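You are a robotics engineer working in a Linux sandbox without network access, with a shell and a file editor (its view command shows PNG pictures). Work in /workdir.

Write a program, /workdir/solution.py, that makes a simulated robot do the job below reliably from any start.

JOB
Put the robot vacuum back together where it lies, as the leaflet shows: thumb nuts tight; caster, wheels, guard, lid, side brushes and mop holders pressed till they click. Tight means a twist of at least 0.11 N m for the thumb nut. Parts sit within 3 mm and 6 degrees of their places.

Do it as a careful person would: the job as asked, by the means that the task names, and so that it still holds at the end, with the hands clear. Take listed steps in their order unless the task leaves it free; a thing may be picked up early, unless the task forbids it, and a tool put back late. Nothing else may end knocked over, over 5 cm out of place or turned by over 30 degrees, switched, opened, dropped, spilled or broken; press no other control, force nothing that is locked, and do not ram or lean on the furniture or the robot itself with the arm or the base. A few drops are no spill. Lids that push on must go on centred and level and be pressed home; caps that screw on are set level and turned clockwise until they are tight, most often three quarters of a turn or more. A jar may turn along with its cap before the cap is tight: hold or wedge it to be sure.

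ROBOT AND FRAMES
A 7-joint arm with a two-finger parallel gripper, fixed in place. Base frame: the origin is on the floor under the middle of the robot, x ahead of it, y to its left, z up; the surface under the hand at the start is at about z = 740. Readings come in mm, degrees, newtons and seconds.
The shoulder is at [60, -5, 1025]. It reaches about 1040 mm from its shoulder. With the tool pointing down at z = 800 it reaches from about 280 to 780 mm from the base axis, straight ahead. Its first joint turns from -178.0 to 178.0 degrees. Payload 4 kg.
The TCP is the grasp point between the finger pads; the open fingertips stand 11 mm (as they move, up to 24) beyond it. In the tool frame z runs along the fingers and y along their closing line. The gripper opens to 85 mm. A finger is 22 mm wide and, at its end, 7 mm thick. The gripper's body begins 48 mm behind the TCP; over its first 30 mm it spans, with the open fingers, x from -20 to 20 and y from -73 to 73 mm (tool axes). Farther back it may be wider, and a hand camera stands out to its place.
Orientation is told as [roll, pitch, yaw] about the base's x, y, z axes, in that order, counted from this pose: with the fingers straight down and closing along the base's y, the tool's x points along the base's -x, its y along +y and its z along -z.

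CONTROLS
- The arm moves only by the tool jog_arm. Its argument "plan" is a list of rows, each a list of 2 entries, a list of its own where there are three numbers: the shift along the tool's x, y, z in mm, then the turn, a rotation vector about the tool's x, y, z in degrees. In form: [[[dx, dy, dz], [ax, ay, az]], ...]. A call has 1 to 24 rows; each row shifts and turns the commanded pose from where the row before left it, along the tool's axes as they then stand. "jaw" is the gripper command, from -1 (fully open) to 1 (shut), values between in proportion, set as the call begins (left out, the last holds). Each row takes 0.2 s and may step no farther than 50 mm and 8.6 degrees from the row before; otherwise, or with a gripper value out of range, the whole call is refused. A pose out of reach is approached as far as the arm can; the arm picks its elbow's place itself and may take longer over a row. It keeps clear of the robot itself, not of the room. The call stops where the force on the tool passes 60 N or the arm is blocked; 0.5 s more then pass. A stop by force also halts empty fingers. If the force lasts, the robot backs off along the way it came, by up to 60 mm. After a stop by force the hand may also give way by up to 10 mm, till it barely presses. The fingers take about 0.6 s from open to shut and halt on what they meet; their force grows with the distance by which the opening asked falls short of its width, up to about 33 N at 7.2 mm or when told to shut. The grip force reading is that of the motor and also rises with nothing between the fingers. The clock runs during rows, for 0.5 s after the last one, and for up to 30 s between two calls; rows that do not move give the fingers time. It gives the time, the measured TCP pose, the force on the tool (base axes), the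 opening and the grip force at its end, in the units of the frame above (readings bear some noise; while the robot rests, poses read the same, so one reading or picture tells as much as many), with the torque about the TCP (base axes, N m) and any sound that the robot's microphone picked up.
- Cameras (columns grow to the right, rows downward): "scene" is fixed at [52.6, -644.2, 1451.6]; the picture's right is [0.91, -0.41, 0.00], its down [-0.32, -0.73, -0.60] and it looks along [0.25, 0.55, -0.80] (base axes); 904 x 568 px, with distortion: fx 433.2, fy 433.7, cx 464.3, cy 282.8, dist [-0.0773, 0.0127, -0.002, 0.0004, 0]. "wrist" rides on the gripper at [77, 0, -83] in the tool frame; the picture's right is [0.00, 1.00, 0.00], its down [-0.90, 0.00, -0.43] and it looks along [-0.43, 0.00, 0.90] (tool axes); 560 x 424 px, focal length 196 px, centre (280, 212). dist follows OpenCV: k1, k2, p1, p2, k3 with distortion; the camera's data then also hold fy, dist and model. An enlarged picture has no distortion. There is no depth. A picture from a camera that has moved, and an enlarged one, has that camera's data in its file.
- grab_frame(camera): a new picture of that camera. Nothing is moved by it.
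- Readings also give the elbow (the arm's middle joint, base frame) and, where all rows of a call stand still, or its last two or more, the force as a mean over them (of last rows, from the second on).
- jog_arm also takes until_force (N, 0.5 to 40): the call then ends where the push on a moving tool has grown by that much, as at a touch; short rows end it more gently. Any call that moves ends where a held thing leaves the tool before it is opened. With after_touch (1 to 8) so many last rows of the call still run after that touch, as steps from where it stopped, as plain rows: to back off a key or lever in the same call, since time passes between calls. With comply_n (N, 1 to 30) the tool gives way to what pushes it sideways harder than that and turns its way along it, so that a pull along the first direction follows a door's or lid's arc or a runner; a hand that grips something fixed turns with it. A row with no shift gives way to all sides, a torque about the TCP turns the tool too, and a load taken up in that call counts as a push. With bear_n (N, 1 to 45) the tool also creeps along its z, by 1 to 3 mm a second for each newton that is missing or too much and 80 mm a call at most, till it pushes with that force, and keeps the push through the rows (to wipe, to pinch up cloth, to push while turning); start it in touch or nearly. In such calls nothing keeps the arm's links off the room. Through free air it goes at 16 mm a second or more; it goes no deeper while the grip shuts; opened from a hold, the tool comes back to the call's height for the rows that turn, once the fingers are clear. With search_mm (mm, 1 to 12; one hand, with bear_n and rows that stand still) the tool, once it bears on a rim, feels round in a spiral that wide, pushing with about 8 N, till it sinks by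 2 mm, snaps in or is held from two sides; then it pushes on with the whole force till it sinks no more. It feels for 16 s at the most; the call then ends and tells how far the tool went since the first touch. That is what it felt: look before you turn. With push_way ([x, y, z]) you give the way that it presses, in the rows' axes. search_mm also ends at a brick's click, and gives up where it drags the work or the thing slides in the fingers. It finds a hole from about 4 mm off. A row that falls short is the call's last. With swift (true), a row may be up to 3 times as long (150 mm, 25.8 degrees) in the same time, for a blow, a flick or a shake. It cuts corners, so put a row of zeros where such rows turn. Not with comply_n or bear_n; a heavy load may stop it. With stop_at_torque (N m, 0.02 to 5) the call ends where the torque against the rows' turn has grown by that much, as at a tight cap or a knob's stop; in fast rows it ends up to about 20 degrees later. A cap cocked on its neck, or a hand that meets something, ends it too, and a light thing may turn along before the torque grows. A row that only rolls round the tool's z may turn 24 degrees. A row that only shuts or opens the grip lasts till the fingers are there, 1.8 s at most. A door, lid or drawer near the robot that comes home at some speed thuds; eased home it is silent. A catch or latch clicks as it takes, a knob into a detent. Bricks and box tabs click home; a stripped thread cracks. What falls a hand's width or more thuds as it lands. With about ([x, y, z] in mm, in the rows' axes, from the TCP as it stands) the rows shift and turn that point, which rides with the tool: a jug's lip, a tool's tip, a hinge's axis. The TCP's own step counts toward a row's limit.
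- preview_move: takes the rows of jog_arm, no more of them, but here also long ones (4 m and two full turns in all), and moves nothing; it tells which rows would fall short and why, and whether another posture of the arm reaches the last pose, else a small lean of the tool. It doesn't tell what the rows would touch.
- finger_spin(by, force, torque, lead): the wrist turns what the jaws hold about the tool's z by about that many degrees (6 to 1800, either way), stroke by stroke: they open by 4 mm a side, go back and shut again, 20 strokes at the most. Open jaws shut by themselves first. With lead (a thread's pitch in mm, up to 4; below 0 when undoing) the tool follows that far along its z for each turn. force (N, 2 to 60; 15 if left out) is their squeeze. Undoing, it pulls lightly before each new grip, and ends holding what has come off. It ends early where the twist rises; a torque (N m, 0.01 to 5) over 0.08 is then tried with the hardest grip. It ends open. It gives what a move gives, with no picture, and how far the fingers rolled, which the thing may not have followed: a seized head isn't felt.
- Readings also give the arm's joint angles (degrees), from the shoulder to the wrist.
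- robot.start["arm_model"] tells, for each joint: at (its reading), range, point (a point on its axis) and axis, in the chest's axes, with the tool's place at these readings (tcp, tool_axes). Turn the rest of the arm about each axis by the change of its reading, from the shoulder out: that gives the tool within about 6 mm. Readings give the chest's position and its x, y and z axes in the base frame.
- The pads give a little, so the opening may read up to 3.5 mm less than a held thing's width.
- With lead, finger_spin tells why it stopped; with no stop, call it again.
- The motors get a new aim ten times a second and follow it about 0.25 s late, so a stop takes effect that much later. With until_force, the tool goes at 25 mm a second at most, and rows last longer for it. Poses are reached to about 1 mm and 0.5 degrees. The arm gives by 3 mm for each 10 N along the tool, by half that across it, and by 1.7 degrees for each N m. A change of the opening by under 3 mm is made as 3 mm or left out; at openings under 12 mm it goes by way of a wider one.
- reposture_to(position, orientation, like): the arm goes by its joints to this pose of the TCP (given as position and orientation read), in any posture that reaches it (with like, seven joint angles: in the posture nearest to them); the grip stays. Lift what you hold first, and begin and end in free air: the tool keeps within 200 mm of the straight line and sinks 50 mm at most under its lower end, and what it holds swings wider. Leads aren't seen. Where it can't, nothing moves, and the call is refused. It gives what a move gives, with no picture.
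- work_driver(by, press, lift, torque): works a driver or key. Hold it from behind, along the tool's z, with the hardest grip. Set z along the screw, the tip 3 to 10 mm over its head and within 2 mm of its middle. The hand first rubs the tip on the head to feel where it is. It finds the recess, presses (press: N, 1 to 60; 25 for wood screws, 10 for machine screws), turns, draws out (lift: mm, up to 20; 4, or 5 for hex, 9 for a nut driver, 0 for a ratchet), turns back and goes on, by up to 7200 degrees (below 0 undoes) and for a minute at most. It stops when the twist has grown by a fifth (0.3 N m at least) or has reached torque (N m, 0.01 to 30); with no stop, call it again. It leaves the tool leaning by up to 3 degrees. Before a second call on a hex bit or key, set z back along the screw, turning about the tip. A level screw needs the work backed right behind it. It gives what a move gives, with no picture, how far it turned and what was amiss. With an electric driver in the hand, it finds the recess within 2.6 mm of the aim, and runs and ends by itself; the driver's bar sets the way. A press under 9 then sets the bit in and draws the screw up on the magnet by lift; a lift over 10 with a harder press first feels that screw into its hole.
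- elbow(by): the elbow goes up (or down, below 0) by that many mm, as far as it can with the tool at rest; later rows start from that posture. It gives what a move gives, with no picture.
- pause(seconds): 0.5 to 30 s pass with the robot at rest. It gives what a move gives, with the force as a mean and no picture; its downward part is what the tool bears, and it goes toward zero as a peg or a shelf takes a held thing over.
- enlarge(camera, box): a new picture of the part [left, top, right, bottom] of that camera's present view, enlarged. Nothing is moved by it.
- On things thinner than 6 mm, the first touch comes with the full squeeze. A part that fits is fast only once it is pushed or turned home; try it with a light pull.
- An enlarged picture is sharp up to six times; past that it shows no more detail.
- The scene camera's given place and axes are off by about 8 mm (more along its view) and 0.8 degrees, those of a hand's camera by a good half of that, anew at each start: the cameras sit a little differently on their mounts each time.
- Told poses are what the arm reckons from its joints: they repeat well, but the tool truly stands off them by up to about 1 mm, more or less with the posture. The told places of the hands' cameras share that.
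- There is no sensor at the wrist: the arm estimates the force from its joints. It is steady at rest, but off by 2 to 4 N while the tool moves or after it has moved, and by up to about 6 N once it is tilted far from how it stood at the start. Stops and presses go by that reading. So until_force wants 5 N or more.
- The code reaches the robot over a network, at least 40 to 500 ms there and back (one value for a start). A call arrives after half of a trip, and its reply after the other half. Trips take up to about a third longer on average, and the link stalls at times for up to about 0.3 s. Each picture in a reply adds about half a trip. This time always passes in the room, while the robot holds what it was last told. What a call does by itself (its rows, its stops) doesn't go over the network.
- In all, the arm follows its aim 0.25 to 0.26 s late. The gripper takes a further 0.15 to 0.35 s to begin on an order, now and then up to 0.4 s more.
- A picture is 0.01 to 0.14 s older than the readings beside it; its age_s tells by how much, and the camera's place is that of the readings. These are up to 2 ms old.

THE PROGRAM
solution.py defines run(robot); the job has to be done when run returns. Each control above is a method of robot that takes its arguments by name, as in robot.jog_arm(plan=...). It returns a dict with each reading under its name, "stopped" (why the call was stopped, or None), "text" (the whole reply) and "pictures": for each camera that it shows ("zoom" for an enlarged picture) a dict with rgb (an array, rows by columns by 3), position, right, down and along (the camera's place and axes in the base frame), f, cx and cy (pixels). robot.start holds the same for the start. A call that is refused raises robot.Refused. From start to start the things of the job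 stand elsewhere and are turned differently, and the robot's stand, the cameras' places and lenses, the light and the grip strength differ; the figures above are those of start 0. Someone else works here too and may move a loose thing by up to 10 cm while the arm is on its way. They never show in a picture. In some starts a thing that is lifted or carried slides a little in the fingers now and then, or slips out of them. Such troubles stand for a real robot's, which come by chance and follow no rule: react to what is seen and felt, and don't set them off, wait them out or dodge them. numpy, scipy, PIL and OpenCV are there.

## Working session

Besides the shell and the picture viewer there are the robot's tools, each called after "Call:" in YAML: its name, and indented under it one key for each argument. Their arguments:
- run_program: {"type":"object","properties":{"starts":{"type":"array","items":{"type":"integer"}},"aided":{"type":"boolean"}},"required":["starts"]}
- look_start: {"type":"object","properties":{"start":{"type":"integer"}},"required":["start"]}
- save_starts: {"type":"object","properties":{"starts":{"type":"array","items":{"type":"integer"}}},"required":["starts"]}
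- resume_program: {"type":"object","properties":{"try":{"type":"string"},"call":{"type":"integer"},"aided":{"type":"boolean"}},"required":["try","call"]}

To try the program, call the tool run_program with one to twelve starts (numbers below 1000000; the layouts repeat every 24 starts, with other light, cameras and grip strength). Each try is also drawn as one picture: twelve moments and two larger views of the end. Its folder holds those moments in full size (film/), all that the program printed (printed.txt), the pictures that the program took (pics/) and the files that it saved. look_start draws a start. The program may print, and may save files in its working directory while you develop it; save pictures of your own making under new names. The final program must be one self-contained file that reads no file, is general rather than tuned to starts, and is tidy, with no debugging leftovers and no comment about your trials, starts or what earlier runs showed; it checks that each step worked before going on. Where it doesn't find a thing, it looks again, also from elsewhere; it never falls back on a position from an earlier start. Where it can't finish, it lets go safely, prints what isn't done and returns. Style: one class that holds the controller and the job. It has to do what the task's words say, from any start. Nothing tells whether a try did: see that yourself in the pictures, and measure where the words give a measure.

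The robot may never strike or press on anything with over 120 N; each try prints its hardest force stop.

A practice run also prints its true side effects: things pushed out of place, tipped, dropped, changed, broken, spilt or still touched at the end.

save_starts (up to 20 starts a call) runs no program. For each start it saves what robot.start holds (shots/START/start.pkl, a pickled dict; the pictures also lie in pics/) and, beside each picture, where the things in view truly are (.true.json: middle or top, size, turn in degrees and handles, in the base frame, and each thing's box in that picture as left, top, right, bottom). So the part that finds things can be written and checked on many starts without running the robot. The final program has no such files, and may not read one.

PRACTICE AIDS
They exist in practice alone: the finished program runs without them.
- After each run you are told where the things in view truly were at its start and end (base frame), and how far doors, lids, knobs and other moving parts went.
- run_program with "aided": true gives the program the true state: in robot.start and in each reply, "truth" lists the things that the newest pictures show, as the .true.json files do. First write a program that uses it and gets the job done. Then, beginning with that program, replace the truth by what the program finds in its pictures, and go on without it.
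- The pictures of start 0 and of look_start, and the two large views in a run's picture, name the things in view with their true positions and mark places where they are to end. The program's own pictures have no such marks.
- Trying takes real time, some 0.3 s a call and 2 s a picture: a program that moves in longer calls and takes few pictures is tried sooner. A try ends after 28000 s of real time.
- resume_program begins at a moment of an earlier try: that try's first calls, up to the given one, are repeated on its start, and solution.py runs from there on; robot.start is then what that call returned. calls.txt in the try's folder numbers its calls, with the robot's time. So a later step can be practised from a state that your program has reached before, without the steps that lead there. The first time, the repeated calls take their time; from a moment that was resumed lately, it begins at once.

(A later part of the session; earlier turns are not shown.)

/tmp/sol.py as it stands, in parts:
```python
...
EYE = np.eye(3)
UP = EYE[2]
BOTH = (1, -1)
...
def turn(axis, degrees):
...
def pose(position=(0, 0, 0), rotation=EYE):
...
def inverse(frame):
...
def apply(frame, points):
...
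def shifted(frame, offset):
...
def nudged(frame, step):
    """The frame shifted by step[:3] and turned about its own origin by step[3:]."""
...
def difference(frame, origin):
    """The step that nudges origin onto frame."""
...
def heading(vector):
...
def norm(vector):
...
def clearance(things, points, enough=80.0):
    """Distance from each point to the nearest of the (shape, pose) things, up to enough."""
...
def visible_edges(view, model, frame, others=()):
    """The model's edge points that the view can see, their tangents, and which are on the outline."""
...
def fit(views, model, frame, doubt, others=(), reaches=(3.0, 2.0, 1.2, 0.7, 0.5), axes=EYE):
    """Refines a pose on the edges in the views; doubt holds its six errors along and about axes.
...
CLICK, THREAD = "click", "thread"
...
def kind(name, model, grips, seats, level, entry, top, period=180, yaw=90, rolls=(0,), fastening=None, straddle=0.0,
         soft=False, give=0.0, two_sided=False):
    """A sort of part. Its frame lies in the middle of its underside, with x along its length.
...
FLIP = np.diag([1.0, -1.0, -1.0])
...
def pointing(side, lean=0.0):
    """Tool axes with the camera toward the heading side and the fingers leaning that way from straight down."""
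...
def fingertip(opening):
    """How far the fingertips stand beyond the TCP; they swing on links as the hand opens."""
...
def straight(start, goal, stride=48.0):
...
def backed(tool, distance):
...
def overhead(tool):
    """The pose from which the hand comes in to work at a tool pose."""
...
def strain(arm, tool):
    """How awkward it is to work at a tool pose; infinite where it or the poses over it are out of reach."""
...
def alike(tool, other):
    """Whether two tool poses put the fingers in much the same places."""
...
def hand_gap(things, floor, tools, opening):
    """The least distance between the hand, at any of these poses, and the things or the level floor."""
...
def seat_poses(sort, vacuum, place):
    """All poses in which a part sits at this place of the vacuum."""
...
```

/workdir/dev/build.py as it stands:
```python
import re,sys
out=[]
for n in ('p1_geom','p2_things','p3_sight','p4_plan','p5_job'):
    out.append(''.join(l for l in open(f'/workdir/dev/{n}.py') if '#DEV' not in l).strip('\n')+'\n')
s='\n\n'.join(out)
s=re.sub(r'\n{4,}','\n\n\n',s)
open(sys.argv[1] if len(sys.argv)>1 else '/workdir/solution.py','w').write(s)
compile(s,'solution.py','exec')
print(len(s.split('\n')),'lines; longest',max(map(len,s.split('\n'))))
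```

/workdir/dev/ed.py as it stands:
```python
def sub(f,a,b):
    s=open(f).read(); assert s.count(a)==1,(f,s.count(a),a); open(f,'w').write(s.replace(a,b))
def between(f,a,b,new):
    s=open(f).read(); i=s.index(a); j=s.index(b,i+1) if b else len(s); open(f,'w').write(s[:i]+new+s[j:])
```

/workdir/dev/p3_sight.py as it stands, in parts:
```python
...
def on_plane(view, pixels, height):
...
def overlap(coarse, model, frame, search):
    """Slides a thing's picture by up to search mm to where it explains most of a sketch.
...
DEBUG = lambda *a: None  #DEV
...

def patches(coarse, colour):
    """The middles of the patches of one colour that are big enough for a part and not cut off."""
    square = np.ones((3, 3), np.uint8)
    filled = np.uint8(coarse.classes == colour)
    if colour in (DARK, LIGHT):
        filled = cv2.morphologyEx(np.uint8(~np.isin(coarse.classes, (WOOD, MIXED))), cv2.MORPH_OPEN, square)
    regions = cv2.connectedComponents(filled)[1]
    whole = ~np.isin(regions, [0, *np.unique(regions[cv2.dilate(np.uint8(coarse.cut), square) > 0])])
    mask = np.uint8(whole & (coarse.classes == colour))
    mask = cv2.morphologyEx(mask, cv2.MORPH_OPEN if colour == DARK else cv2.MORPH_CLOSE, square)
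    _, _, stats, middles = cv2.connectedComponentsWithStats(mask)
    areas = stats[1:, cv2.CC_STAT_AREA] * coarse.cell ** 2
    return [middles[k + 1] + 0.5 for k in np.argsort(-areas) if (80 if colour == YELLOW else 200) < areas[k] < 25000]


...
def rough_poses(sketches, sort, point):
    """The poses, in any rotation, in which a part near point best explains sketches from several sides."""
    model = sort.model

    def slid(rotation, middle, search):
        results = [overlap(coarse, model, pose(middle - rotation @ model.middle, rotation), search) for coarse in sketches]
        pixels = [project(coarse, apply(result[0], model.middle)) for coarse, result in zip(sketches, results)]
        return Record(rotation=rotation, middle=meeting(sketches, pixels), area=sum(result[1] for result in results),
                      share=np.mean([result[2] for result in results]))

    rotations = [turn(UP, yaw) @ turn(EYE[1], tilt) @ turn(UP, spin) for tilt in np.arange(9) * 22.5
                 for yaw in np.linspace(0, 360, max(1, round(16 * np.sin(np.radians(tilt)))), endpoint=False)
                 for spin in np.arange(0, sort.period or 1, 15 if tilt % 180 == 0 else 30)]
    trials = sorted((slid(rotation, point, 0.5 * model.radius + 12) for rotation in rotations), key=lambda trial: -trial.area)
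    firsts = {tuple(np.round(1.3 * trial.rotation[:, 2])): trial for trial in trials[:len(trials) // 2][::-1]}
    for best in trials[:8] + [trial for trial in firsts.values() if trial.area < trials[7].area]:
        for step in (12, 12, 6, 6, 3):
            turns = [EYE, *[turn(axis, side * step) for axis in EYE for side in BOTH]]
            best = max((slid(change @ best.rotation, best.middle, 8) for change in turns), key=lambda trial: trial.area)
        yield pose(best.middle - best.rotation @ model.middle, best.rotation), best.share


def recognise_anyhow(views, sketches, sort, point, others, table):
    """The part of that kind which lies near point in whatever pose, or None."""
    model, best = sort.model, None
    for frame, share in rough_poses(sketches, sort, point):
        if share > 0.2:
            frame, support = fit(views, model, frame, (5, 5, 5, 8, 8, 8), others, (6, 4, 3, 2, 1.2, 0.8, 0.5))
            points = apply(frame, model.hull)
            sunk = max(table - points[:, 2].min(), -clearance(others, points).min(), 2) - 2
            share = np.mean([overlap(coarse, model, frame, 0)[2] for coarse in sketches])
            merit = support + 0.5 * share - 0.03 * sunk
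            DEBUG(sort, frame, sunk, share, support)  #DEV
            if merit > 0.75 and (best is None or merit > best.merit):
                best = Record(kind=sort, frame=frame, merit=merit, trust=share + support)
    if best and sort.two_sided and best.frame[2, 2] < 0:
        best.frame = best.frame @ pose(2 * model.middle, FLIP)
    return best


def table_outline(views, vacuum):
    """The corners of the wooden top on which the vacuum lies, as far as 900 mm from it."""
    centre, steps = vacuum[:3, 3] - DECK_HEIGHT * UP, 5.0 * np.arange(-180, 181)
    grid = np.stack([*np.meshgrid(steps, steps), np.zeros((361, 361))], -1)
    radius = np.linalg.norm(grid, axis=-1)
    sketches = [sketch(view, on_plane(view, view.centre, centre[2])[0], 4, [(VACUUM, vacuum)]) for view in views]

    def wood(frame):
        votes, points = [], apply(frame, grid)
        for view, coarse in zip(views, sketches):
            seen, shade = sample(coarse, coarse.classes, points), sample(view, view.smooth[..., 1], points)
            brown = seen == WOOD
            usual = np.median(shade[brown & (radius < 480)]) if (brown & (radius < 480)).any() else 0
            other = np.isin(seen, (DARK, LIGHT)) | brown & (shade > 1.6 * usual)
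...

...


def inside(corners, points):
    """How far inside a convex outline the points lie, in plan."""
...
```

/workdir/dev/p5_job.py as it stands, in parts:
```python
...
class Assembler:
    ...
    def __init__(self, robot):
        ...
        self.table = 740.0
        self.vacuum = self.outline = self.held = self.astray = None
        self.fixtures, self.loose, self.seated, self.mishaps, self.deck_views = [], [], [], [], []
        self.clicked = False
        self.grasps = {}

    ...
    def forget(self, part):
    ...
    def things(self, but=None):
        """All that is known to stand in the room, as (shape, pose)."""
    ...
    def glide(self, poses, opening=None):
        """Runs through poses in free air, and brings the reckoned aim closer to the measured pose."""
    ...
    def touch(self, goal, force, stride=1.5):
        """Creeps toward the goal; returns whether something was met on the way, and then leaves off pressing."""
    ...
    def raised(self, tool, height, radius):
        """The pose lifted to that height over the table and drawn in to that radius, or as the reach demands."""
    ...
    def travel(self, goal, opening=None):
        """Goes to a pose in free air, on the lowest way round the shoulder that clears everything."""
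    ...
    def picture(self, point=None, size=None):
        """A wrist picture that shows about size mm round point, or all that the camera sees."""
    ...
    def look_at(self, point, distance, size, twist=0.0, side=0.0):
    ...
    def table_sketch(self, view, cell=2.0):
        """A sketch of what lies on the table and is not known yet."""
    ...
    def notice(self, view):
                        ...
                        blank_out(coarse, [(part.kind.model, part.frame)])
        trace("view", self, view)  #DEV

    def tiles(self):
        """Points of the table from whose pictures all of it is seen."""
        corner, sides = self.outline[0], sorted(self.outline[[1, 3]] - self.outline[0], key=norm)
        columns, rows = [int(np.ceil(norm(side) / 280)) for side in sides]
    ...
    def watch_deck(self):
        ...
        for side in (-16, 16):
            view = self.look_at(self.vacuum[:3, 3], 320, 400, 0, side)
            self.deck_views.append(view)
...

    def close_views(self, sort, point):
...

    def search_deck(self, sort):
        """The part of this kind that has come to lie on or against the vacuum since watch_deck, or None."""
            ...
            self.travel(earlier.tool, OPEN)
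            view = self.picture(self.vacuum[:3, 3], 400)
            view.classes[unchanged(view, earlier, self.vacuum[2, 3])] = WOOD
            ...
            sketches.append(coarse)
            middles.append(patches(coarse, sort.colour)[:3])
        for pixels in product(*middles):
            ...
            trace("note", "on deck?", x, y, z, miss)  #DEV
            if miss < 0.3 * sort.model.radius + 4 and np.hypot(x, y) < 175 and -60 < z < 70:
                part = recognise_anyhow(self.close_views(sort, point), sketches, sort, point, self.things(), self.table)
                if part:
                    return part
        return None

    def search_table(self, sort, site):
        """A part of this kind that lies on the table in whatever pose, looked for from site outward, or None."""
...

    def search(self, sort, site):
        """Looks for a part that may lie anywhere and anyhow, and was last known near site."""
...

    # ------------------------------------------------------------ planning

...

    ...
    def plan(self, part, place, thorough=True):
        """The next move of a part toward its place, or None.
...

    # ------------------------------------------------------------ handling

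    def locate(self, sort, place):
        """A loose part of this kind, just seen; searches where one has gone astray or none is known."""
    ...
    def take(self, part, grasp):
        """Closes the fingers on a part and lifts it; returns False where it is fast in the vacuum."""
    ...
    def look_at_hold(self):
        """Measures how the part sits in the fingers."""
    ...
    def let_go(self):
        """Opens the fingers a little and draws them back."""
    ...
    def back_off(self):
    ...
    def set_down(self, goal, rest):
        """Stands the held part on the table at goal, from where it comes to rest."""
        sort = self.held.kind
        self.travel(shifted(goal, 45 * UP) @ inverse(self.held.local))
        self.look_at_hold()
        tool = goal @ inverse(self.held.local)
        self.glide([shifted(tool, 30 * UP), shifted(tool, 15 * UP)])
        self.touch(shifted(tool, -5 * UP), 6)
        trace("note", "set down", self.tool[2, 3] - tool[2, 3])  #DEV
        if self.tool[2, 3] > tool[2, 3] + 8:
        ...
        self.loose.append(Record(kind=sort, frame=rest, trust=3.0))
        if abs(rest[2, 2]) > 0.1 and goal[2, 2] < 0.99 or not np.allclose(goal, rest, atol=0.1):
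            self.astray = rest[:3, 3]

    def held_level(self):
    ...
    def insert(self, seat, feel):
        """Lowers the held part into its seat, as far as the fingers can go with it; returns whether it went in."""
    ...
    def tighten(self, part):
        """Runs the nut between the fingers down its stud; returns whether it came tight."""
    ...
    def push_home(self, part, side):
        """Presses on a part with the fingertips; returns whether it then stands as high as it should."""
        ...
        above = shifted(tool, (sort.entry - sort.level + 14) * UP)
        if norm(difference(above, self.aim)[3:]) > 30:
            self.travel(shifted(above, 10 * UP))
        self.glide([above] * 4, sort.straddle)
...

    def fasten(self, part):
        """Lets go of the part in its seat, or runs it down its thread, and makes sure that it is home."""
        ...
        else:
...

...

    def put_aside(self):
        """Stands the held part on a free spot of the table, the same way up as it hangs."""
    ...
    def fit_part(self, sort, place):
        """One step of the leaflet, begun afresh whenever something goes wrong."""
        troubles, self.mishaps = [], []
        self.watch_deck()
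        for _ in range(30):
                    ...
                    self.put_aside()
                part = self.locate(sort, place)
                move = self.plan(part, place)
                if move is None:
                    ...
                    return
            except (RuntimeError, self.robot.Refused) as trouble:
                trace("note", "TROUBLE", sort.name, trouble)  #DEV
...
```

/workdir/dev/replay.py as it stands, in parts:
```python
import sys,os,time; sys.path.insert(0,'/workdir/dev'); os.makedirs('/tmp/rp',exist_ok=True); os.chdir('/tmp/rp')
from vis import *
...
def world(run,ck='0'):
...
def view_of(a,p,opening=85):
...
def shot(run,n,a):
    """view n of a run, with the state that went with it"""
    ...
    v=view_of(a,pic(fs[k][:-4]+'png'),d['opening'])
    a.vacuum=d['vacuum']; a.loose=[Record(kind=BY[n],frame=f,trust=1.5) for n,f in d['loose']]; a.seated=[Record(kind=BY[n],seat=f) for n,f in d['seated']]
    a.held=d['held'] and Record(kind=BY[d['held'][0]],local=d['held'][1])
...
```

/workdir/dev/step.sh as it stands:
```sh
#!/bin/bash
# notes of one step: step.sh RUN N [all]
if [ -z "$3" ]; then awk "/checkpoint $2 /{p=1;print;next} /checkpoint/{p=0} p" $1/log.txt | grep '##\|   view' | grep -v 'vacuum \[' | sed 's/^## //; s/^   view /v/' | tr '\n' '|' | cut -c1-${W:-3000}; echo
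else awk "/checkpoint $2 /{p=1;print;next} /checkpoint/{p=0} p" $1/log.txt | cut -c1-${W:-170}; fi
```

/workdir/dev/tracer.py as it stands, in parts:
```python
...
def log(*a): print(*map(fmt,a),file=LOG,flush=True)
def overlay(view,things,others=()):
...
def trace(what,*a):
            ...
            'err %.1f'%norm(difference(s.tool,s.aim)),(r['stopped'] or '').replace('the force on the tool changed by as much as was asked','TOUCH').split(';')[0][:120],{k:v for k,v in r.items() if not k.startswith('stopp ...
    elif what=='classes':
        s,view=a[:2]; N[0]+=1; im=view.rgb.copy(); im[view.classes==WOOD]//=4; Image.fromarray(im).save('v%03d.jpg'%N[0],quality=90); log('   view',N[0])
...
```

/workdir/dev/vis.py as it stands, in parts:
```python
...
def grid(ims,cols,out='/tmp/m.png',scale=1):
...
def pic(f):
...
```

View /tmp/m.png

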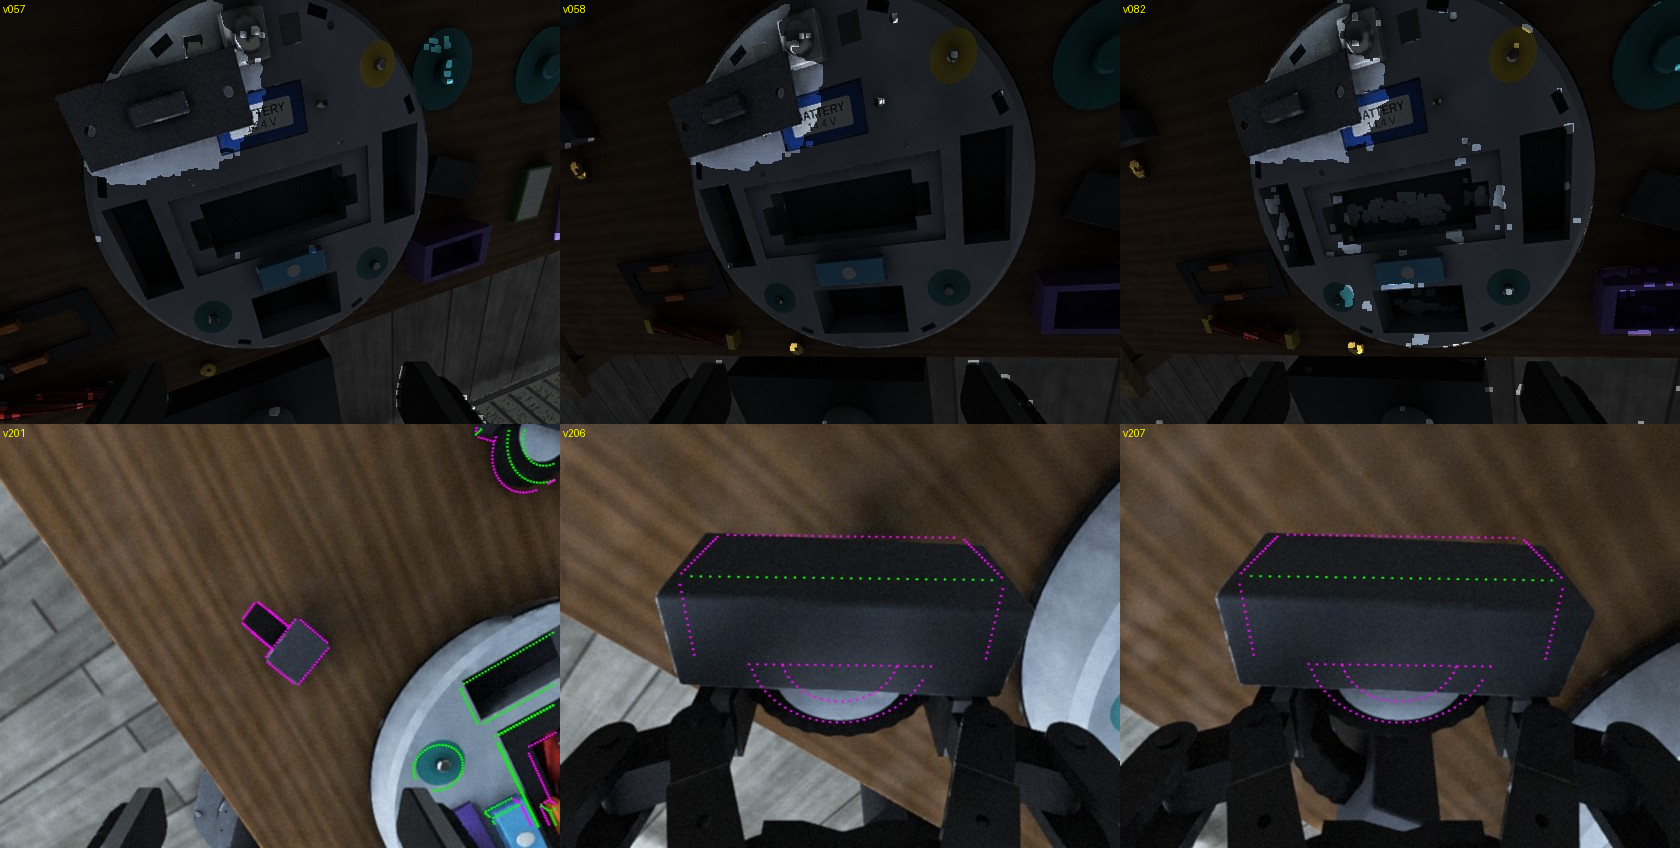

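```bash
cd /workdir/runs; W=3300 ../dev/step.sh 019_start1 8 | sed 's/|v[0-9]*|on table/|on table/g'; echo; W=150 ../dev/step.sh 019_start1 8 all | sed -n 60,100p
```

```text
#### checkpoint 8 call 569|deck 0.97|v115|located dust cassette [435.20 -214.69 740.02] 1.00 1.83|v116|move dust cassette final True tilt 0 skew 0|v117|approach [-0.26 0.48 0.06 -0.00 0.00 -0.04] 0.99|gripped dust cassette 56 55.90 33.30 [0.13 0.26 0.19]|PROVOKED dust cassette|TROUBLE dust cassette it slipped out of the fingers|v118|on table? [412.59 -211.22 755.02]|found dust cassette [416.32 -212.20 779.81] [0.00 0.00 -1.00] 1.35|v120|move dust cassette final False tilt 315 skew 0|v121|approach [-0.45 -0.15 0.02 -0.00 -0.00 -0.18] 1.00|gripped dust cassette 56.00 55.90 27.30 [-0.22 0.66 0.06]|hold [-0.05 0.33 0.09 0.07 -0.27 -0.13] 0.91|v122|hold [-0.25 0.10 -0.18 0.05 -0.42 -0.06] 0.99|v123|set down -0.95|v124|on table? [453.29 317.75 755.02]|found dust cassette [455.26 317.21 780.34] [0.00 0.02 -1.00] 1.42|v126|move dust cassette final False tilt 285 skew 0|v127|approach [-0.87 -0.74 0.01 0.00 0.00 -0.13] 0.96|gripped dust cassette 56.00 55.90 33.50 [0.34 0.52 0.52]|hold [-0.60 0.70 -0.00 -0.08 -0.12 -0.12] 0.97|v128|hold [0.01 0.13 0.01 0.01 0.02 -0.14] 0.97|v129|set down -0.77|v130|on table? [513.59 288.93 755.02]|found dust cassette [509.28 290.65 779.71] [0.00 0.01 -1.00] 1.29|v132|move dust cassette final False tilt 45 skew 0|v133|approach [-0.12 0.53 0.03 0.00 0.00 -0.28] 1.00|gripped dust cassette 56.00 55.90 27.10 [0.03 0.16 0.16]|hold [-0.06 0.37 -0.05 0.04 0.15 0.09] 0.91|v134|hold [0.07 0.01 -0.05 -0.01 0.15 0.06] 0.91|v135|set down -0.30|v136|on table? [468.42 314.89 755.02]|found dust cassette [468.89 314.70 779.80] [0.01 -0.01 -1.00] 1.36|v138|move dust cassette final False tilt 285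 skew 0|v139|approach [-0.78 -0.48 -0.01 0.00 0.00 -0.09] 0.90|gripped dust cassette 56.00 55.90 33.30 [-0.41 -0.05 0.34]|hold [0.15 0.03 0.02 -0.02 0.03 0.18] 0.90|v140|hold [-0.05 0.64 0.03 -0.09 0.02 0.11] 0.97|v141|set down -0.53|v142|on table? [515.58 288.20 755.02]|found dust cassette [510.58 289.73 779.82] [-0.01 0.00 -1.00] 1.36|v144|move dust cassette final False tilt 45 skew 0|v145|approach [-0.55 0.78 0.03 -0.00 -0.00 -0.06] 1.00|gripped dust cassette 56.00 55.90 27.30 [0.45 -0.92 0.34]|hold [-0.23 0.24 -0.05 0.05 0.19 0.04] 0.93|v146|hold [0.06 0.11 0.01 0.02 0.05 0.01] 0.95|v147|set down -0.02|v148|on table? [464.42 329.00 755.02]|found dust cassette [465.85 328.34 779.66] [-0.01 0.01 -1.00] 1.31|v150|move dust cassette final False tilt 75 skew 0|v151|approach [-0.55 -0.37 -0.00 0.00 0.00 -0.24] 0.94|gripped dust cassette 56.00 55.90 33.40 [-0.29 0.07 -0.04]|hold [-2.38 0.24 1.44 -0.18 2.32 0.03] 0.90|v152|hold [-0.05 -0.01 -0.01 -0.02 -0.01 0.18] 0.93|v153|set down -1.03|v154|on table? [491.90 294.93 755.02]|found dust cassette [490.17 296.30 779.92] [0.00 -0.00 -1.00] 1.33|v156|move dust cassette final False tilt 315 skew 0|v157|approach [-0.26 0.49 -0.05 0.00 0.00 -0.19] 0.98|gripped dust cassette 56.00 55.90 26.90 [0.81 -0.20 -0.15]|hold [-0.09 0.17 0.01 0.02 0.03 0.03] 0.92|v158|hold [-0.07 0.10 -0.04 0.12 -0.69 -0.06] 0.98|v159|set down -0.39|v160|on table? [458.58 319.27 755.02]|found dust cassette [459.92 319.36 779.90] [0.00 0.00 -1.00] 1.33|v162|move dust cassette final False tilt 285 skew 0|v163|approach [-0.49 -0.43 0.02 -0.00 0.00 -0.13] 0.87|gripped dust cassette 56.00 55.90 26.5


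   t1474 [455.50 321.30 970.70] lean 75 F [-2.10 -3.00 -1.10] w 55.90 27.60 j3 2 j7 -141 err 0.7  
   t1475 [455.20 321.60 845.80] lean 75 F [-0.80 -3.90 0.40] w 55.90 27.30 j3 3 j7 -152 err 0.9  
## hold [-0.25 0.10 -0.18 0.05 -0.42 -0.06] 0.99
   view 123
   t1477 [455.10 321.50 817.40] lean 76 F [-2.20 -3.40 -0.10] w 55.90 27.70 j3 2 j7 -154 err 0.8  
   t1481 [455.00 321.90 800.70] lean 76 F [-1.50 -2.30 1.60] w 55.90 27.30 j3 2 j7 -154 err 4.1 stopped in row 14: TOUCH 
## set down -0.95
   t1483 [455.10 321.00 801.10] lean 76 F [-2.30 -2.40 1.10] w 65.90 0.10 j3 2 j7 -155 err 1.1  
   t1485 [428.60 343.80 824.20] lean 76 F [-2.40 -2.80 0.10] w 65.90 0.00 j3 1 j7 -152 err 0.7  
   t1488 [505.70 176.00 969.40] lean 38 F [-0.80 -1.50 -0.70] w 85.30 0.10 j3 -14 j7 -80 err 1.5  
   t1490 [517.60 79.60 1021.50] lean 19 F [0.70 0.50 -0.50] w 85.30 0.00 j3 -20 j7 -33 err 0.6  
   t1492 [517.50 79.30 1021.50] lean 19 F [0.50 -0.20 -0.10] w 85.30 0.00 j3 -20 j7 -33 err 0.8  
   view 124
   t1494 [522.30 -43.50 1021.90] lean 19 F [0.60 1.10 -0.30] w 85.30 0.10 j3 -26 j7 17 err 0.6  
   t1497 [521.90 -43.50 1021.80] lean 19 F [0.10 0.20 0.20] w 85.30 0.00 j3 -0 j7 26 err 0.3  
   t1498 [521.90 -43.60 1021.50] lean 19 F [0.20 0.20 0.20] w 85.30 0.00 j3 -0 j7 26 err 0.5  
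   view 125
   t1501 [451.90 280.40 1048.00] lean 6 F [0.90 0.40 0.30] w 85.30 0.20 j3 -13 j7 -5 err 1.0  
   t1502 [452.50 280.50 1047.40] lean 6 F [0.10 -0.70 0.30] w 85.30 0.00 j3 -13 j7 -4 err 1.1  
## on table? [453.29 317.75 755.02]
   t1505 [366.60 328.50 885.50] lean 28 F [-1.90 -2.40 -2.00] w 85.30 0.10 j3 -5 j7 -51 err 1.0  
   t1506 [366.20 328.60 884.70] lean 28 F [-1.30 -1.90 -0.10] w 85.30 0.00 j3 -5 j7 -51 err 0.5  
   t1509 [406.40 280.30 899.50] lean 10 F [-0.70 0.10 -1.10] w 85.30 0.00 j3 -19 j7 -12 err 0.8  
   t1510 [406.70 280.10 899.10] lean 11 F [0.00 -0.40 0.00] w 85.30 0.10 j3 -19 j7 -12 err 0.7  
   t1513 [445.90 230.80 884.60] lean 28 F [0.90 -0.20 0.80] w 85.30 0.10 j3 -37 j7 25 err 0.5  
   t1515 [446.00 231.20 884.50] lean 28 F [0.90 0.90 1.00] w 85.30 0.00 j3 0 j7 49 err 0.6  
   t1517 [446.00 231.10 884.40] lean 28 F [0.90 0.80 1.10] w 85.30 0.10 j3 0 j7 49 err 0.8  
## found dust cassette [455.26 317.21 780.34] [0.00 0.02 -1.00] 1.42
   view 126
## move dust cassette final False tilt 285 skew 0
   t1526 [445.30 287.10 877.20] lean 26 F [-0.30 -1.60 0.10] w 85.30 0.10 j3 41 j7 -54 err 1.3  
   t1528 [444.90 287.00 877.20] lean 26 F [-0.30 -1.10 -0.40] w 85.30 0.10 j3 1 j7 -80 err 0.3  
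   t1531 [435.60 341.20 870.30] lean 75 F [-1.90 -2.50 -0.90] w 85.30 0.00 j3 26 j7 -135 err 0.7  
   t1533 [435.70 340.90 870.30] lean 75 F [-1.80 -3.20 -0.90] w 85.30 0.20 j3 3 j7 -145 err 0.3  
   t1534 [436.00 340.50 829.40] lean 75 F [-1.10 -2.70 -0.90] w 85.30 0.10 j3 3 j7 -147 err 0.5  
   view 127
## approach [-0.87 -0.74 0.01 0.00 0.00 -0.13] 0.96
   t1537 [446.30 326.10 794.30] lean 75 F [-2.40 -2.90 -0.40] w 68.00 0.10 j3 2 j7 -150 err 0.6  
   t1539 [462.70 307.00 788.00] lean 75 F [-1.20 -3.30 -0.30] w 68.00 0.00 j3 3 j7 -151 err 0.7  
   t1541 [462.40 307.20 787.70] lean 75 F [-0.80 -2.80 -0.60] w 55.90 33.50 j3 3 j7 -151 err 0.9  
## gripped dust cassette 56.00 55.90 33.50 [0.34 0.52 0.52]
```

```bash
cd /workdir/dev; cat > /tmp/e4.py <<'EOF'
import sys; sys.path.insert(0,'/workdir/dev')
from ed import *
sub('/workdir/dev/replay.py',"    a.vacuum=d['vacuum'];","    v.index=k; v.files=fs\n    a.vacuum=d['vacuum'];")
EOF
python /tmp/e4.py; cat > anyhow.py <<'EOF'
from replay import *
import re
def cases(run):
    L=open(f'/workdir/runs/{run}/log.txt').read().split('\n'); L=[l for l in L if l.startswith('##') or l.startswith('   view')]
    for i,l in enumerate(L):
        if l.startswith('## found') and L[i-1].startswith('## on table'):
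            yield int(L[i+1].split()[1]), np.array(re.search(r'\[(.*)\]',L[i-1]).group(1).split(),float)
def case(run,n,point,a=None,verbose=True):
    a=a or world(run); v=shot(run,n,a); part=a.loose.pop(); sort=part.kind
    views=[view_of(a,pic(f[:-4]+'png')) for f in v.files[v.index-3:v.index]]
    sk=[a.table_sketch(w,max(sort.model.radius/20,1.0)) for w in views[::2]]
    out=[]; p3_sight.DEBUG=lambda s,f,*r: out.append((f,r))
    got=recognise_anyhow(views,sk,sort,point,a.things(),a.table)
    print(run,n,sort.name,'was',part.frame[2,:3].round(1),'now',got and (got.frame[2,:3].round(1),round(got.merit,2)))
    if verbose:
        for f,r in sorted(out,key=lambda o:-o[1][-1])[:5]: print('     ',f[2,:3].round(1),np.round(r,2))
    return views,got
if __name__=='__main__':
    run=sys.argv[1]; want=[int(x) for x in sys.argv[2:]]; ims=[]
    for n,p in cases(run):
        if not want or n in want:
            views,got=case(run,n,p,verbose=bool(want)); ims.append(overlay(views[1],[(got.kind.model,got.frame)] if got else []))
    grid(ims,4,scale=0.7)
EOF
time python anyhow.py 019_start1 120 126 132 138
```

```text
019_start1 120 dust cassette was [ 0.  0. -1.] now (array([ 0.,  0., -1.]), np.float64(1.35))
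      [ 0.  0. -1.] [0.   0.81 0.94]
      [ 0.  0. -1.] [0.   0.81 0.94]
      [ 0.  0. -1.] [0.   0.81 0.94]
      [-0. -0. -1.] [0.   0.81 0.94]
      [-0. -0. -1.] [0.   0.81 0.94]
019_start1 126 dust cassette was [ 0.  0. -1.] now (array([ 0.,  0., -1.]), np.float64(1.42))
      [ 0.  0. -1.] [0.   0.93 0.95]
      [ 0.  0. -1.] [0.   0.93 0.95]
      [-0.  0. -1.] [0.   0.93 0.93]
      [ 0. -0. -1.] [0.   0.93 0.93]
      [-0.  0. -1.] [0.   0.93 0.93]
019_start1 132 dust cassette was [ 0.  0. -1.] now (array([ 0.,  0., -1.]), np.float64(1.29))
      [ 0.  0. -1.] [0.   0.83 0.88]
      [-0. -0. -1.] [0.   0.83 0.88]
      [-0.  0. -1.] [0.   0.82 0.88]
      [-0. -0. -1.] [0.   0.82 0.88]
      [-0.   0.2 -1. ] [2.1  0.78 0.54]
019_start1 138 dust cassette was [ 0. -0. -1.] now (array([ 0., -0., -1.]), np.float64(1.36))
      [ 0. -0. -1.] [0.   0.93 0.9 ]
      [ 0. -0. -1.] [0.   0.93 0.89]
      [ 0. -0. -1.] [0.   0.93 0.89]
      [ 0. -0. -1.] [0.   0.93 0.88]
      [-0.  0. -1.] [0.   0.93 0.87]
real	0m16.158s
user	0m16.140s
sys	0m0.056s
```

View /tmp/m.png

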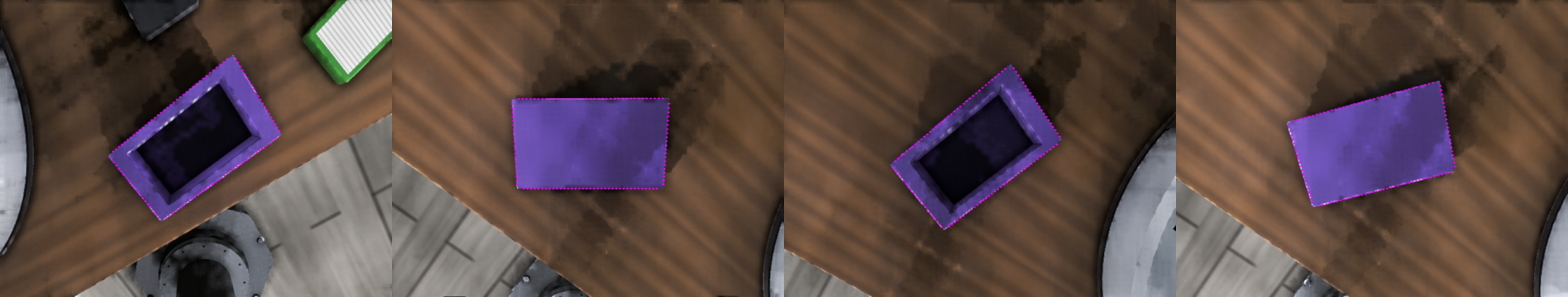

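```bash
cd /workdir/dev; cat > /tmp/e5.py <<'EOF'
import sys; sys.path.insert(0,'/workdir/dev')
from ed import *
f='/workdir/dev/p3_sight.py'
sub(f,'''def patches(coarse, colour):
    """The middles of the patches of one colour that are big enough for a part and not cut off."""''',
'''def patches(coarse, colour, uncut=True):
    """The middles of the patches of one colour that are big enough for a part, the biggest first."""''')
sub(f,'''regions[cv2.dilate(np.uint8(coarse.cut), square) > 0])])''','''regions[cv2.dilate(np.uint8(coarse.cut & uncut), square) > 0])])''')
between(f,'    trials = sorted((slid(rotation, point','def table_outline',
'''    trials = sorted((slid(rotation, point, 0.5 * model.radius + 12) for rotation in rotations), key=lambda trial: -trial.area)
    firsts = {tuple(np.round(1.3 * trial.rotation[:, 2])): trial for trial in trials[::-1] if trial.share > 0.1}
    for best in trials[:8] + [trial for trial in firsts.values() if trial.area < trials[7].area]:
        for step in (12, 12, 6, 6, 3):
            turns = [EYE, *[turn(axis, side * step) for axis in EYE for side in BOTH]]
            best = max((slid(change @ best.rotation, best.middle, 8) for change in turns), key=lambda trial: trial.area)
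        yield pose(best.middle - best.rotation @ model.middle, best.rotation), best.share


def recognise_anyhow(views, sketches, sort, point, others, table):
    """The part of that kind which lies near point in whatever pose, or None.

    Of poses that the pictures bear out alike, the one that explains more edges is taken.
    """
    model, best = sort.model, None
    for frame, share in rough_poses(sketches, sort, point):
        if share > 0.2:
            frame, support = fit(views, model, frame, (5, 5, 5, 8, 8, 8), others, (6, 4, 3, 2, 1.2, 0.8, 0.5))
            points = apply(frame, model.hull)
            sunk = max(table - points[:, 2].min(), -clearance(others, points).min(), 2) - 2
            share = np.mean([overlap(coarse, model, frame, 0)[2] for coarse in sketches])
            trust = support + 0.5 * share - 0.03 * sunk
            edges = sum(len(visible_edges(view, model, frame, others)[0]) for view in views)
            merit = trust + 0.6 * np.log(1 + support * edges)
            DEBUG(sort, frame, sunk, share, support, edges, merit)  #DEV
            if trust > 0.75 and (best is None or merit > best.merit):
                best = Record(kind=sort, frame=frame, merit=merit, trust=trust)
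    if best and sort.two_sided and best.frame[2, 2] < 0:
        best.frame = best.frame @ pose(2 * model.middle, FLIP)
    return best


''')
f='/workdir/dev/p5_job.py'
sub(f,'view = self.look_at(self.vacuum[:3, 3], 320, 400, 0, side)','view = self.look_at(self.vacuum[:3, 3], 320, 460, 0, side)')
sub(f,'view = self.picture(self.vacuum[:3, 3], 400)','view = self.picture(self.vacuum[:3, 3], 460)')
sub(f,'middles.append(patches(coarse, sort.colour)[:3])','middles.append(patches(coarse, sort.colour, False)[:3])')
sub(f,'''            if miss < 0.3 * sort.model.radius + 4 and np.hypot(x, y) < 175 and -60 < z < 70:
                part = recognise_anyhow(self.close_views(sort, point), sketches, sort, point, self.things(), self.table)
                if part:
                    return part
        return None
''','''            if miss < 0.3 * sort.model.radius + 4 and np.hypot(x, y) < 190 and -70 < z < 70:
                part = self.identify(self.close_views(sort, point), sketches, sort, point)
                if part:
                    return part
        return None
''')
between(f,'    def search_table(self, sort, site):','    # ------------------------------------------------------------ planning',
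'''    def search_table(self, sort, centres):
        """A part of this kind that lies on the table near one of these points in whatever pose, or None."""
        tried = []
        for centre in centres:
            coarse = self.table_sketch(self.look_at(np.r_[centre[:2], self.table], 400, 450))
            for pixel in patches(coarse, sort.colour):
                point = on_plane(coarse, pixel, self.table + 15)[0]
                if all(norm(point - other) > 25 for other in tried):
                    tried.append(point)
                    trace("note", "on table?", point)  #DEV
                    views = self.close_views(sort, point)
                    sketches = [self.table_sketch(view, max(sort.model.radius / 20, 1.0)) for view in views[::2]]
                    part = self.identify(views, sketches, sort, point)
                    if part:
                        return part
        return None

    def search(self, sort, site):
        """Looks for a part that may lie anywhere and anyhow, and was last known near site."""
        self.loose = [part for part in self.loose
                      if part.kind is not sort or norm((part.frame[:3, 3] - site)[:2]) > 40]
        tiles = sorted(self.tiles(), key=lambda point: norm(point - site))
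        return self.search_deck(sort) or self.search_table(sort, [site, *tiles])

''')
sub(f,'''    def search_deck(self, sort):''','''    def identify(self, views, sketches, sort, point):
        """Notes and returns the part of this kind that the views show near point, unless it is known already."""
        things = self.things()
        trace("anyhow", self, views, sketches, sort, point)  #DEV
        part = recognise_anyhow(views, sketches, sort, point, things, self.table)
        if not part or any(model is sort.model and norm(apply(frame, model.middle) - apply(part.frame, model.middle)) < 8
                           for model, frame in things):
            return None
        self.loose.append(part)
        trace("note", "found", sort.name, part.frame[:3, 3], part.frame[2, :3], part.trust)  #DEV
        trace("view", self, views[1])  #DEV
        return part

    def search_deck(self, sort):''')
sub(f,'''                trace("view", self, view)  #DEV
                if part.kind is sort:
                    return part
        part = site is None''','''                trace("view", self, view)  #DEV
            part = part or self.search_table(sort, [middle])
            if part and part.kind is sort:
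                return part
        part = site is None''')
sub(f,'''        self.travel(shifted(goal, 45 * UP) @ inverse(self.held.local))
        self.look_at_hold()
        tool = goal @ inverse(self.held.local)
        self.glide([shifted(tool, 30 * UP), shifted(tool, 15 * UP)])
        self.touch(shifted(tool, -5 * UP), 6)
''','''        self.travel(self.raised(shifted(goal, 45 * UP) @ inverse(self.held.local), 130, 1e3))
        self.look_at_hold()
        tool = goal @ inverse(self.held.local)
        if not self.touch(shifted(tool, 45 * UP), 10, 5) and not self.touch(shifted(tool, 12 * UP), 10, 5):
            self.touch(shifted(tool, -5 * UP), 6)
''')
sub(f,'''        if abs(rest[2, 2]) > 0.1 and goal[2, 2] < 0.99 or not np.allclose(goal, rest, atol=0.1):
            self.astray = rest[:3, 3]
''','''        usual = goal[2, 2] > 0.99 or 90 in sort.rolls and abs(goal[2, 1]) > 0.99
        if not usual or not np.allclose(goal, rest, atol=0.1):
            self.astray = rest[:3, 3]

    def shove(self, part):
        """Pushes a part that cannot be gripped toward freer ground."""
        path = self.plan_shove(part)
        if path is None:
            raise RuntimeError("the hand cannot get at it")
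        self.astray = part.frame[:3, 3]
        self.mishaps.append(path[0])
        self.travel(overhead(path[0]), 0)
        self.glide([backed(path[0], 45)])
        if not self.touch(path[0], 8, 4):
            self.touch(path[1], 10, 3)
            self.glide([nudged(self.aim, 0.06 * difference(*path))])
        self.back_off()
''')
sub(f,'''    # ------------------------------------------------------------ handling
''','''    def plan_shove(self, part):
        """The first and last tool pose of a level push with the shut fingers that leaves a part most room, or None."""
        things, model = self.things(part), part.kind.model
        points, centre = apply(part.frame, model.hull), apply(part.frame, model.centre)
        room, options = clearance(things, points).min(), []
        for yaw, length in product(range(0, 360, 15), (30, 70)):
            way = turn(UP, yaw)[:, 0]
            rooms = [clearance(things, points + share * length * way).min() for share in (0.25, 0.5, 0.75, 1)]
            if min(rooms) < min(room, 0) - 2 or inside(self.outline, points + length * way).min() < 20:
                continue
            behind = centre + (((points - centre) @ way).min() - 16) * way
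            for side, lean, sink in product(range(0, 360, 30), (0, 20, 40), (0.8, 0)):
                axes = pointing(side, lean)
                tips = behind - sink * max(centre[2] - points[:, 2].min() - 6, 0) * UP
                first = pose(tips - fingertip(0) * axes[:, 2], axes)
                last = shifted(first, (length + 10) * way)
                cost = strain(self.arm, first) + strain(self.arm, last) - min(rooms[-1], 40) - 8 * sink
                options.append((cost + 30 * any(alike(first, other) for other in self.mishaps), first, last))
        for cost, first, last in sorted(options, key=lambda option: option[0]):
            entry = [first, backed(first, 22), backed(first, 45)]
            if (cost < np.inf and first[2, 3] + fingertip(0) * first[2, 2] - 11 * abs(first[2, 0]) > self.table + 1.5
                    and hand_gap([(model, part.frame)], self.table, entry, 0) > 1
                    and hand_gap(things, self.table, entry + straight(first, last, 15), 0) > 1):
                return first, last
        return None

    # ------------------------------------------------------------ handling
''')
between(f,'    def fasten(self, part):','    def put_aside',
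'''    def press(self, part, side):
        """Pushes a part home, and counts it as fitted once it is at its height and, where it should, has clicked."""
        self.pressed, self.astray = True, (self.vacuum @ part.seat)[:3, 3]
        if not any(self.push_home(part, side) and (self.clicked or not part.kind.fastening) for _ in range(3)):
            raise RuntimeError("it does not go home")
        self.seated.append(part)
        self.astray = None

    def fasten(self, part):
        """Lets go of the part in its seat, or runs it down its thread, and makes sure that it is home."""
        side = heading(self.tool[:3, 0])
        if part.kind.fastening == THREAD:
            self.clicked = self.tighten(part)
        else:
            self.let_go()
        self.press(part, side)

    def seat_under(self, part, place):
        """A loose part as a fitted one, if it already lies in its seat; else None."""
        sort = part.kind
        for goal in seat_poses(sort, self.vacuum, place):
            miss = difference(part.frame, goal)
            if norm(miss[:2]) < 3 and miss[2] < sort.entry - sort.level and norm(miss[3:]) < 10:
                return Record(kind=sort, seat=inverse(self.vacuum) @ goal)
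        return None

    def advance(self, sort, place):
        """Finds a part of this kind and brings it one move nearer to its place; returns whether it is then fitted."""
        part = self.locate(sort, place)
        fitted = self.seat_under(part, place)
        if fitted and not self.pressed and sort.fastening != THREAD:
            self.forget(part)
            self.press(fitted, heading(part.frame[:3, 0] * np.sign(part.frame[:2, 0] @ part.frame[:2, 3])))
            return True
        move = self.plan(part, place)
        trace("note", "move", sort.name, *(("final", move.final, "tilt", move.grasp.tilt, "skew", move.grasp.skew) if move else ("SHOVE",)))  #DEV
        if move is None:
            self.shove(part)
            return False
        if not self.take(part, move.grasp):
            if not fitted:
                self.let_go()
                raise RuntimeError("it is stuck")
            self.clicked = True
        elif move.final:
            fitted = Record(kind=sort, seat=inverse(self.vacuum) @ move.goal)
            if not any(self.insert(fitted.seat, feel) for feel in (False, True, True)):
                raise RuntimeError("it does not go into its seat")
        else:
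            self.set_down(move.goal, move.rest)
            return False
        self.fasten(fitted)
        return True

''')
between(f,'''                part = self.locate(sort, place)
                move = self.plan(part, place)''','            except (RuntimeError, self.robot.Refused) as trouble:',
'''                if self.advance(sort, place):
                    return
''')
sub(f,'''        self.astray = None
        self.mishaps.pop()
''','''        self.astray, self.clicked, self.pressed = None, False, False
        self.mishaps.pop()
''')
sub(f,'''        troubles, self.mishaps = [], []
''','''        troubles, self.mishaps, self.clicked, self.pressed = [], [], False, False
''')
sub(f,'''        self.clicked = False
        self.grasps = {}''','''        self.clicked = self.pressed = False
        self.grasps = {}''')
sub(f,'''        if norm(difference(above, self.aim)[3:]) > 30:
            self.travel(shifted(above, 10 * UP))''','''        if norm(difference(above, self.aim)[3:]) > 30 or norm(difference(above, self.aim)[:2]) > 45:
            self.travel(shifted(above, 10 * UP))''')
f='/workdir/dev/tracer.py'
sub(f,"    elif what=='classes':","""    elif what=='anyhow':
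        s,views,sketches,sort,point=a; CALLS[0]+=1
        pickle.dump(dict(views=[{k:v for k,v in w.__dict__.items() if k not in('smooth',)} for w in views],sketches=sketches,name=sort.name,point=point,things=s.things(),table=s.table),open('any%03d.pkl'%CALLS[0],'wb')); log('## any',CALLS[0])
    elif what=='classes':""")
EOF
python /tmp/e5.py; python build.py /tmp/sol.py; time python anyhow.py 019_start1 120 126 132 138
```

```text
1868 lines; longest 136
019_start1 120 dust cassette was [ 0.  0. -1.] now (array([-0.,  0.,  1.]), np.float64(5.29))
      [-0.  0.  1.] [  0.     0.83   0.92 792.     5.29]
      [ 0.  0. -1.] [  0.     0.81   0.94 528.     5.08]
      [ 0.  0. -1.] [  0.     0.81   0.94 528.     5.07]
      [ 0.  0. -1.] [  0.     0.81   0.94 528.     5.07]
      [-0. -0. -1.] [  0.     0.81   0.94 528.     5.07]
019_start1 126 dust cassette was [ 0.  0. -1.] now (array([ 0.,  0., -1.]), np.float64(4.98))
      [ 0.  0. -1.] [  0.     0.93   0.95 398.     4.98]
      [ 0.  0. -1.] [  0.     0.93   0.95 398.     4.97]
      [-0.  0. -1.] [  0.     0.93   0.93 400.     4.94]
      [ 0. -0. -1.] [  0.     0.93   0.93 399.     4.94]
      [-0.  0. -1.] [  0.     0.93   0.93 399.     4.94]
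019_start1 132 dust cassette was [ 0.  0. -1.] now (array([ 0.,  0., -1.]), np.float64(4.98))
      [ 0.  0. -1.] [  0.     0.83   0.88 528.     4.98]
      [-0. -0. -1.] [  0.     0.83   0.88 528.     4.97]
      [-0.  0. -1.] [  0.     0.82   0.88 528.     4.97]
      [-0. -0. -1.] [  0.     0.82   0.88 528.     4.97]
      [-0.   0.2 -1. ] [  2.1    0.78   0.54 512.     4.25]
019_start1 138 dust cassette was [ 0. -0. -1.] now (array([ 0., -0., -1.]), np.float64(4.92))
      [ 0. -0. -1.] [  0.     0.93   0.9  420.     4.92]
      [ 0. -0. -1.] [  0.     0.93   0.89 421.     4.91]
      [ 0. -0. -1.] [  0.     0.93   0.89 421.     4.91]
      [ 0. -0. -1.] [  0.     0.93   0.88 422.     4.89]
      [-0.  0. -1.] [  0.     0.93   0.87 422.     4.88]
real	0m17.117s
user	0m17.123s
sys	0m0.131s
```

```bash
cd /workdir/dev; cat > /tmp/e6.py <<'EOF'
import sys; sys.path.insert(0,'/workdir/dev')
from ed import *
f='/workdir/dev/p3_sight.py'
between(f,'    model, best = sort.model, None\n    for frame, share in rough_poses','def table_outline',
'''    model = sort.model

    def judged(frame):
        frame, support = fit(views, model, frame, (5, 5, 5, 8, 8, 8), others, (6, 4, 3, 2, 1.2, 0.8, 0.5))
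        points = apply(frame, model.hull)
        sunk = max(table - points[:, 2].min(), -clearance(others, points).min(), 2) - 2
        share = np.mean([overlap(coarse, model, frame, 0)[2] for coarse in sketches])
        edges = sum(len(visible_edges(view, model, frame, others)[0]) for view in views)
        trust = support + 0.5 * share - 0.03 * sunk
        DEBUG(sort, frame, sunk, share, support, edges, trust + 0.6 * np.log(1 + support * edges))  #DEV
        return Record(kind=sort, frame=frame, trust=trust, merit=trust + 0.6 * np.log(1 + support * edges))

    found = [judged(frame) for frame, share in rough_poses(sketches, sort, point) if share > 0.2]
    if found:
        frame = max(found, key=lambda part: part.merit).frame
        found += [judged(frame @ pose(model.centre, rotation) @ pose(-model.centre))
                  for rotation in Rotation.create_group("O").as_matrix()]
    best = max((part for part in found if part.trust > 0.75), key=lambda part: part.merit, default=None)
    if best and sort.two_sided and best.frame[2, 2] < 0:
        best.frame = best.frame @ pose(2 * model.middle, FLIP)
    return best


''')
EOF
python /tmp/e6.py; (time python anyhow.py 019_start1) 2>&1 | sed 's/np.float64//; s/array//' ; cp /tmp/m.png /tmp/m1.png; python anyhow.py 019_start4 | sed 's/np.float64//; s/array//'; python anyhow.py 019_start7 | sed 's/np.float64//; s/array//'; python anyhow.py 019_start8 | sed 's/np.float64//; s/array//'
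```

```text
019_start1 39 ball caster was [-0. -0.  1.] now (([0., 0., 1.]), (4.54))
019_start1 95 brush roller was [0. 0. 1.] now (([0., 0., 1.]), (4.58))
019_start1 120 dust cassette was [ 0.  0. -1.] now (([ 0., -0.,  1.]), (5.29))
019_start1 126 dust cassette was [ 0.  0. -1.] now (([ 0.,  0., -1.]), (4.98))
019_start1 132 dust cassette was [ 0.  0. -1.] now (([0., 0., 1.]), (5.23))
019_start1 138 dust cassette was [ 0. -0. -1.] now (([ 0., -0., -1.]), (4.92))
019_start1 144 dust cassette was [-0.  0. -1.] now (([-0., -0.,  1.]), (5.31))
019_start1 150 dust cassette was [-0.  0. -1.] now (([-0.,  0., -1.]), (4.84))
019_start1 156 dust cassette was [ 0. -0. -1.] now (([0., 0., 1.]), (5.26))
019_start1 162 dust cassette was [ 0.  0. -1.] now (([ 0.,  0., -1.]), (4.88))
019_start1 168 dust cassette was [-0.  0.  1.] now (([-0.,  0.,  1.]), (5.12))
019_start1 205 side brush was [-0.  0.  1.] now (([-0.,  0.,  1.]), (4.74))
019_start1 223 side brush was [ 0.  0. -1.] now (([ 0.,  0., -1.]), (4.42))
019_start1 227 side brush was [ 0. -0. -1.] now (([ 0.,  0., -1.]), (4.16))
019_start1 233 side brush was [ 0. -0. -1.] now None
019_start1 239 side brush was [0. 0. 1.] now (([0., 0., 1.]), (4.68))
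019_start1 262 drive wheel was [-0.  1. -0.] now None

real	1m31.811s
user	1m31.805s
sys	0m0.199s
019_start4 108 roller guard was [-0.4  0.   0.9] now (([-0.4,  0. ,  0.9]), (5.48))
019_start4 144 cassette lid was [-0.  0.  1.] now (([-0.,  0.,  1.]), (5.21))
019_start4 157 side brush was [-0. -0. -1.] now (([-0.,  0., -1.]), (4.38))
019_start4 163 side brush was [ 0. -0. -1.] now (([-0.,  0., -1.]), (4.51))
019_start4 169 side brush was [-0.  0. -1.] now (([ 0., -0., -1.]), (4.57))
019_start4 175 side brush was [0. 0. 1.] now (([0., 0., 1.]), (4.7))
019_start4 188 side brush was [-0.   0.1 -1. ] now (([-0.1,  0.1, -1. ]), (4.45))
019_start4 194 side brush was [-0.  0. -1.] now (([ 0.,  0., -1.]), (4.38))
019_start4 200 side brush was [-0.  0.  1.] now (([-0.,  0.,  1.]), (4.71))
019_start4 260 mop pad was [-0.2  0.2  1. ] now (([0.2, 0.1, 1. ]), (4.58))
019_start4 273 mop pad was [-0.  0.  1.] now (([-0.,  0.,  1.]), (4.76))
019_start7 31 water cartridge was [ 0.  1. -0.] now (([-0., -1., -0.]), (4.95))
019_start7 35 water cartridge was [0. 1. 0.] now (([0., 1., 0.]), (4.84))
019_start7 41 water cartridge was [0. 0. 1.] now (([0., 0., 1.]), (5.03))
019_start7 105 thumb nut was [-0. -0.  1.] now (([-0., -0.,  1.]), (4.22))
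019_start7 160 pleated filter was [-0. -0.  1.] now (([-0., -0.,  1.]), (5.2))
019_start7 181 side brush was [0. 0. 1.] now (([-0.,  0.,  1.]), (4.72))
019_start8 32 ball caster was [-1.  0. -0.] now (([ 1., -0., -0.]), (4.41))
019_start8 47 ball caster was [-0.6 -0.1 -0.8] now (([-0.6, -0.1, -0.8]), (4.76))
019_start8 73 ball caster was [-0.6 -0.1 -0.8] now (([ 0.1, -0.6, -0.8]), (4.66))
019_start8 128 ball caster was [-0.6 -0.1 -0.8] now (([ 0.6,  0.1, -0.8]), (4.73))
```

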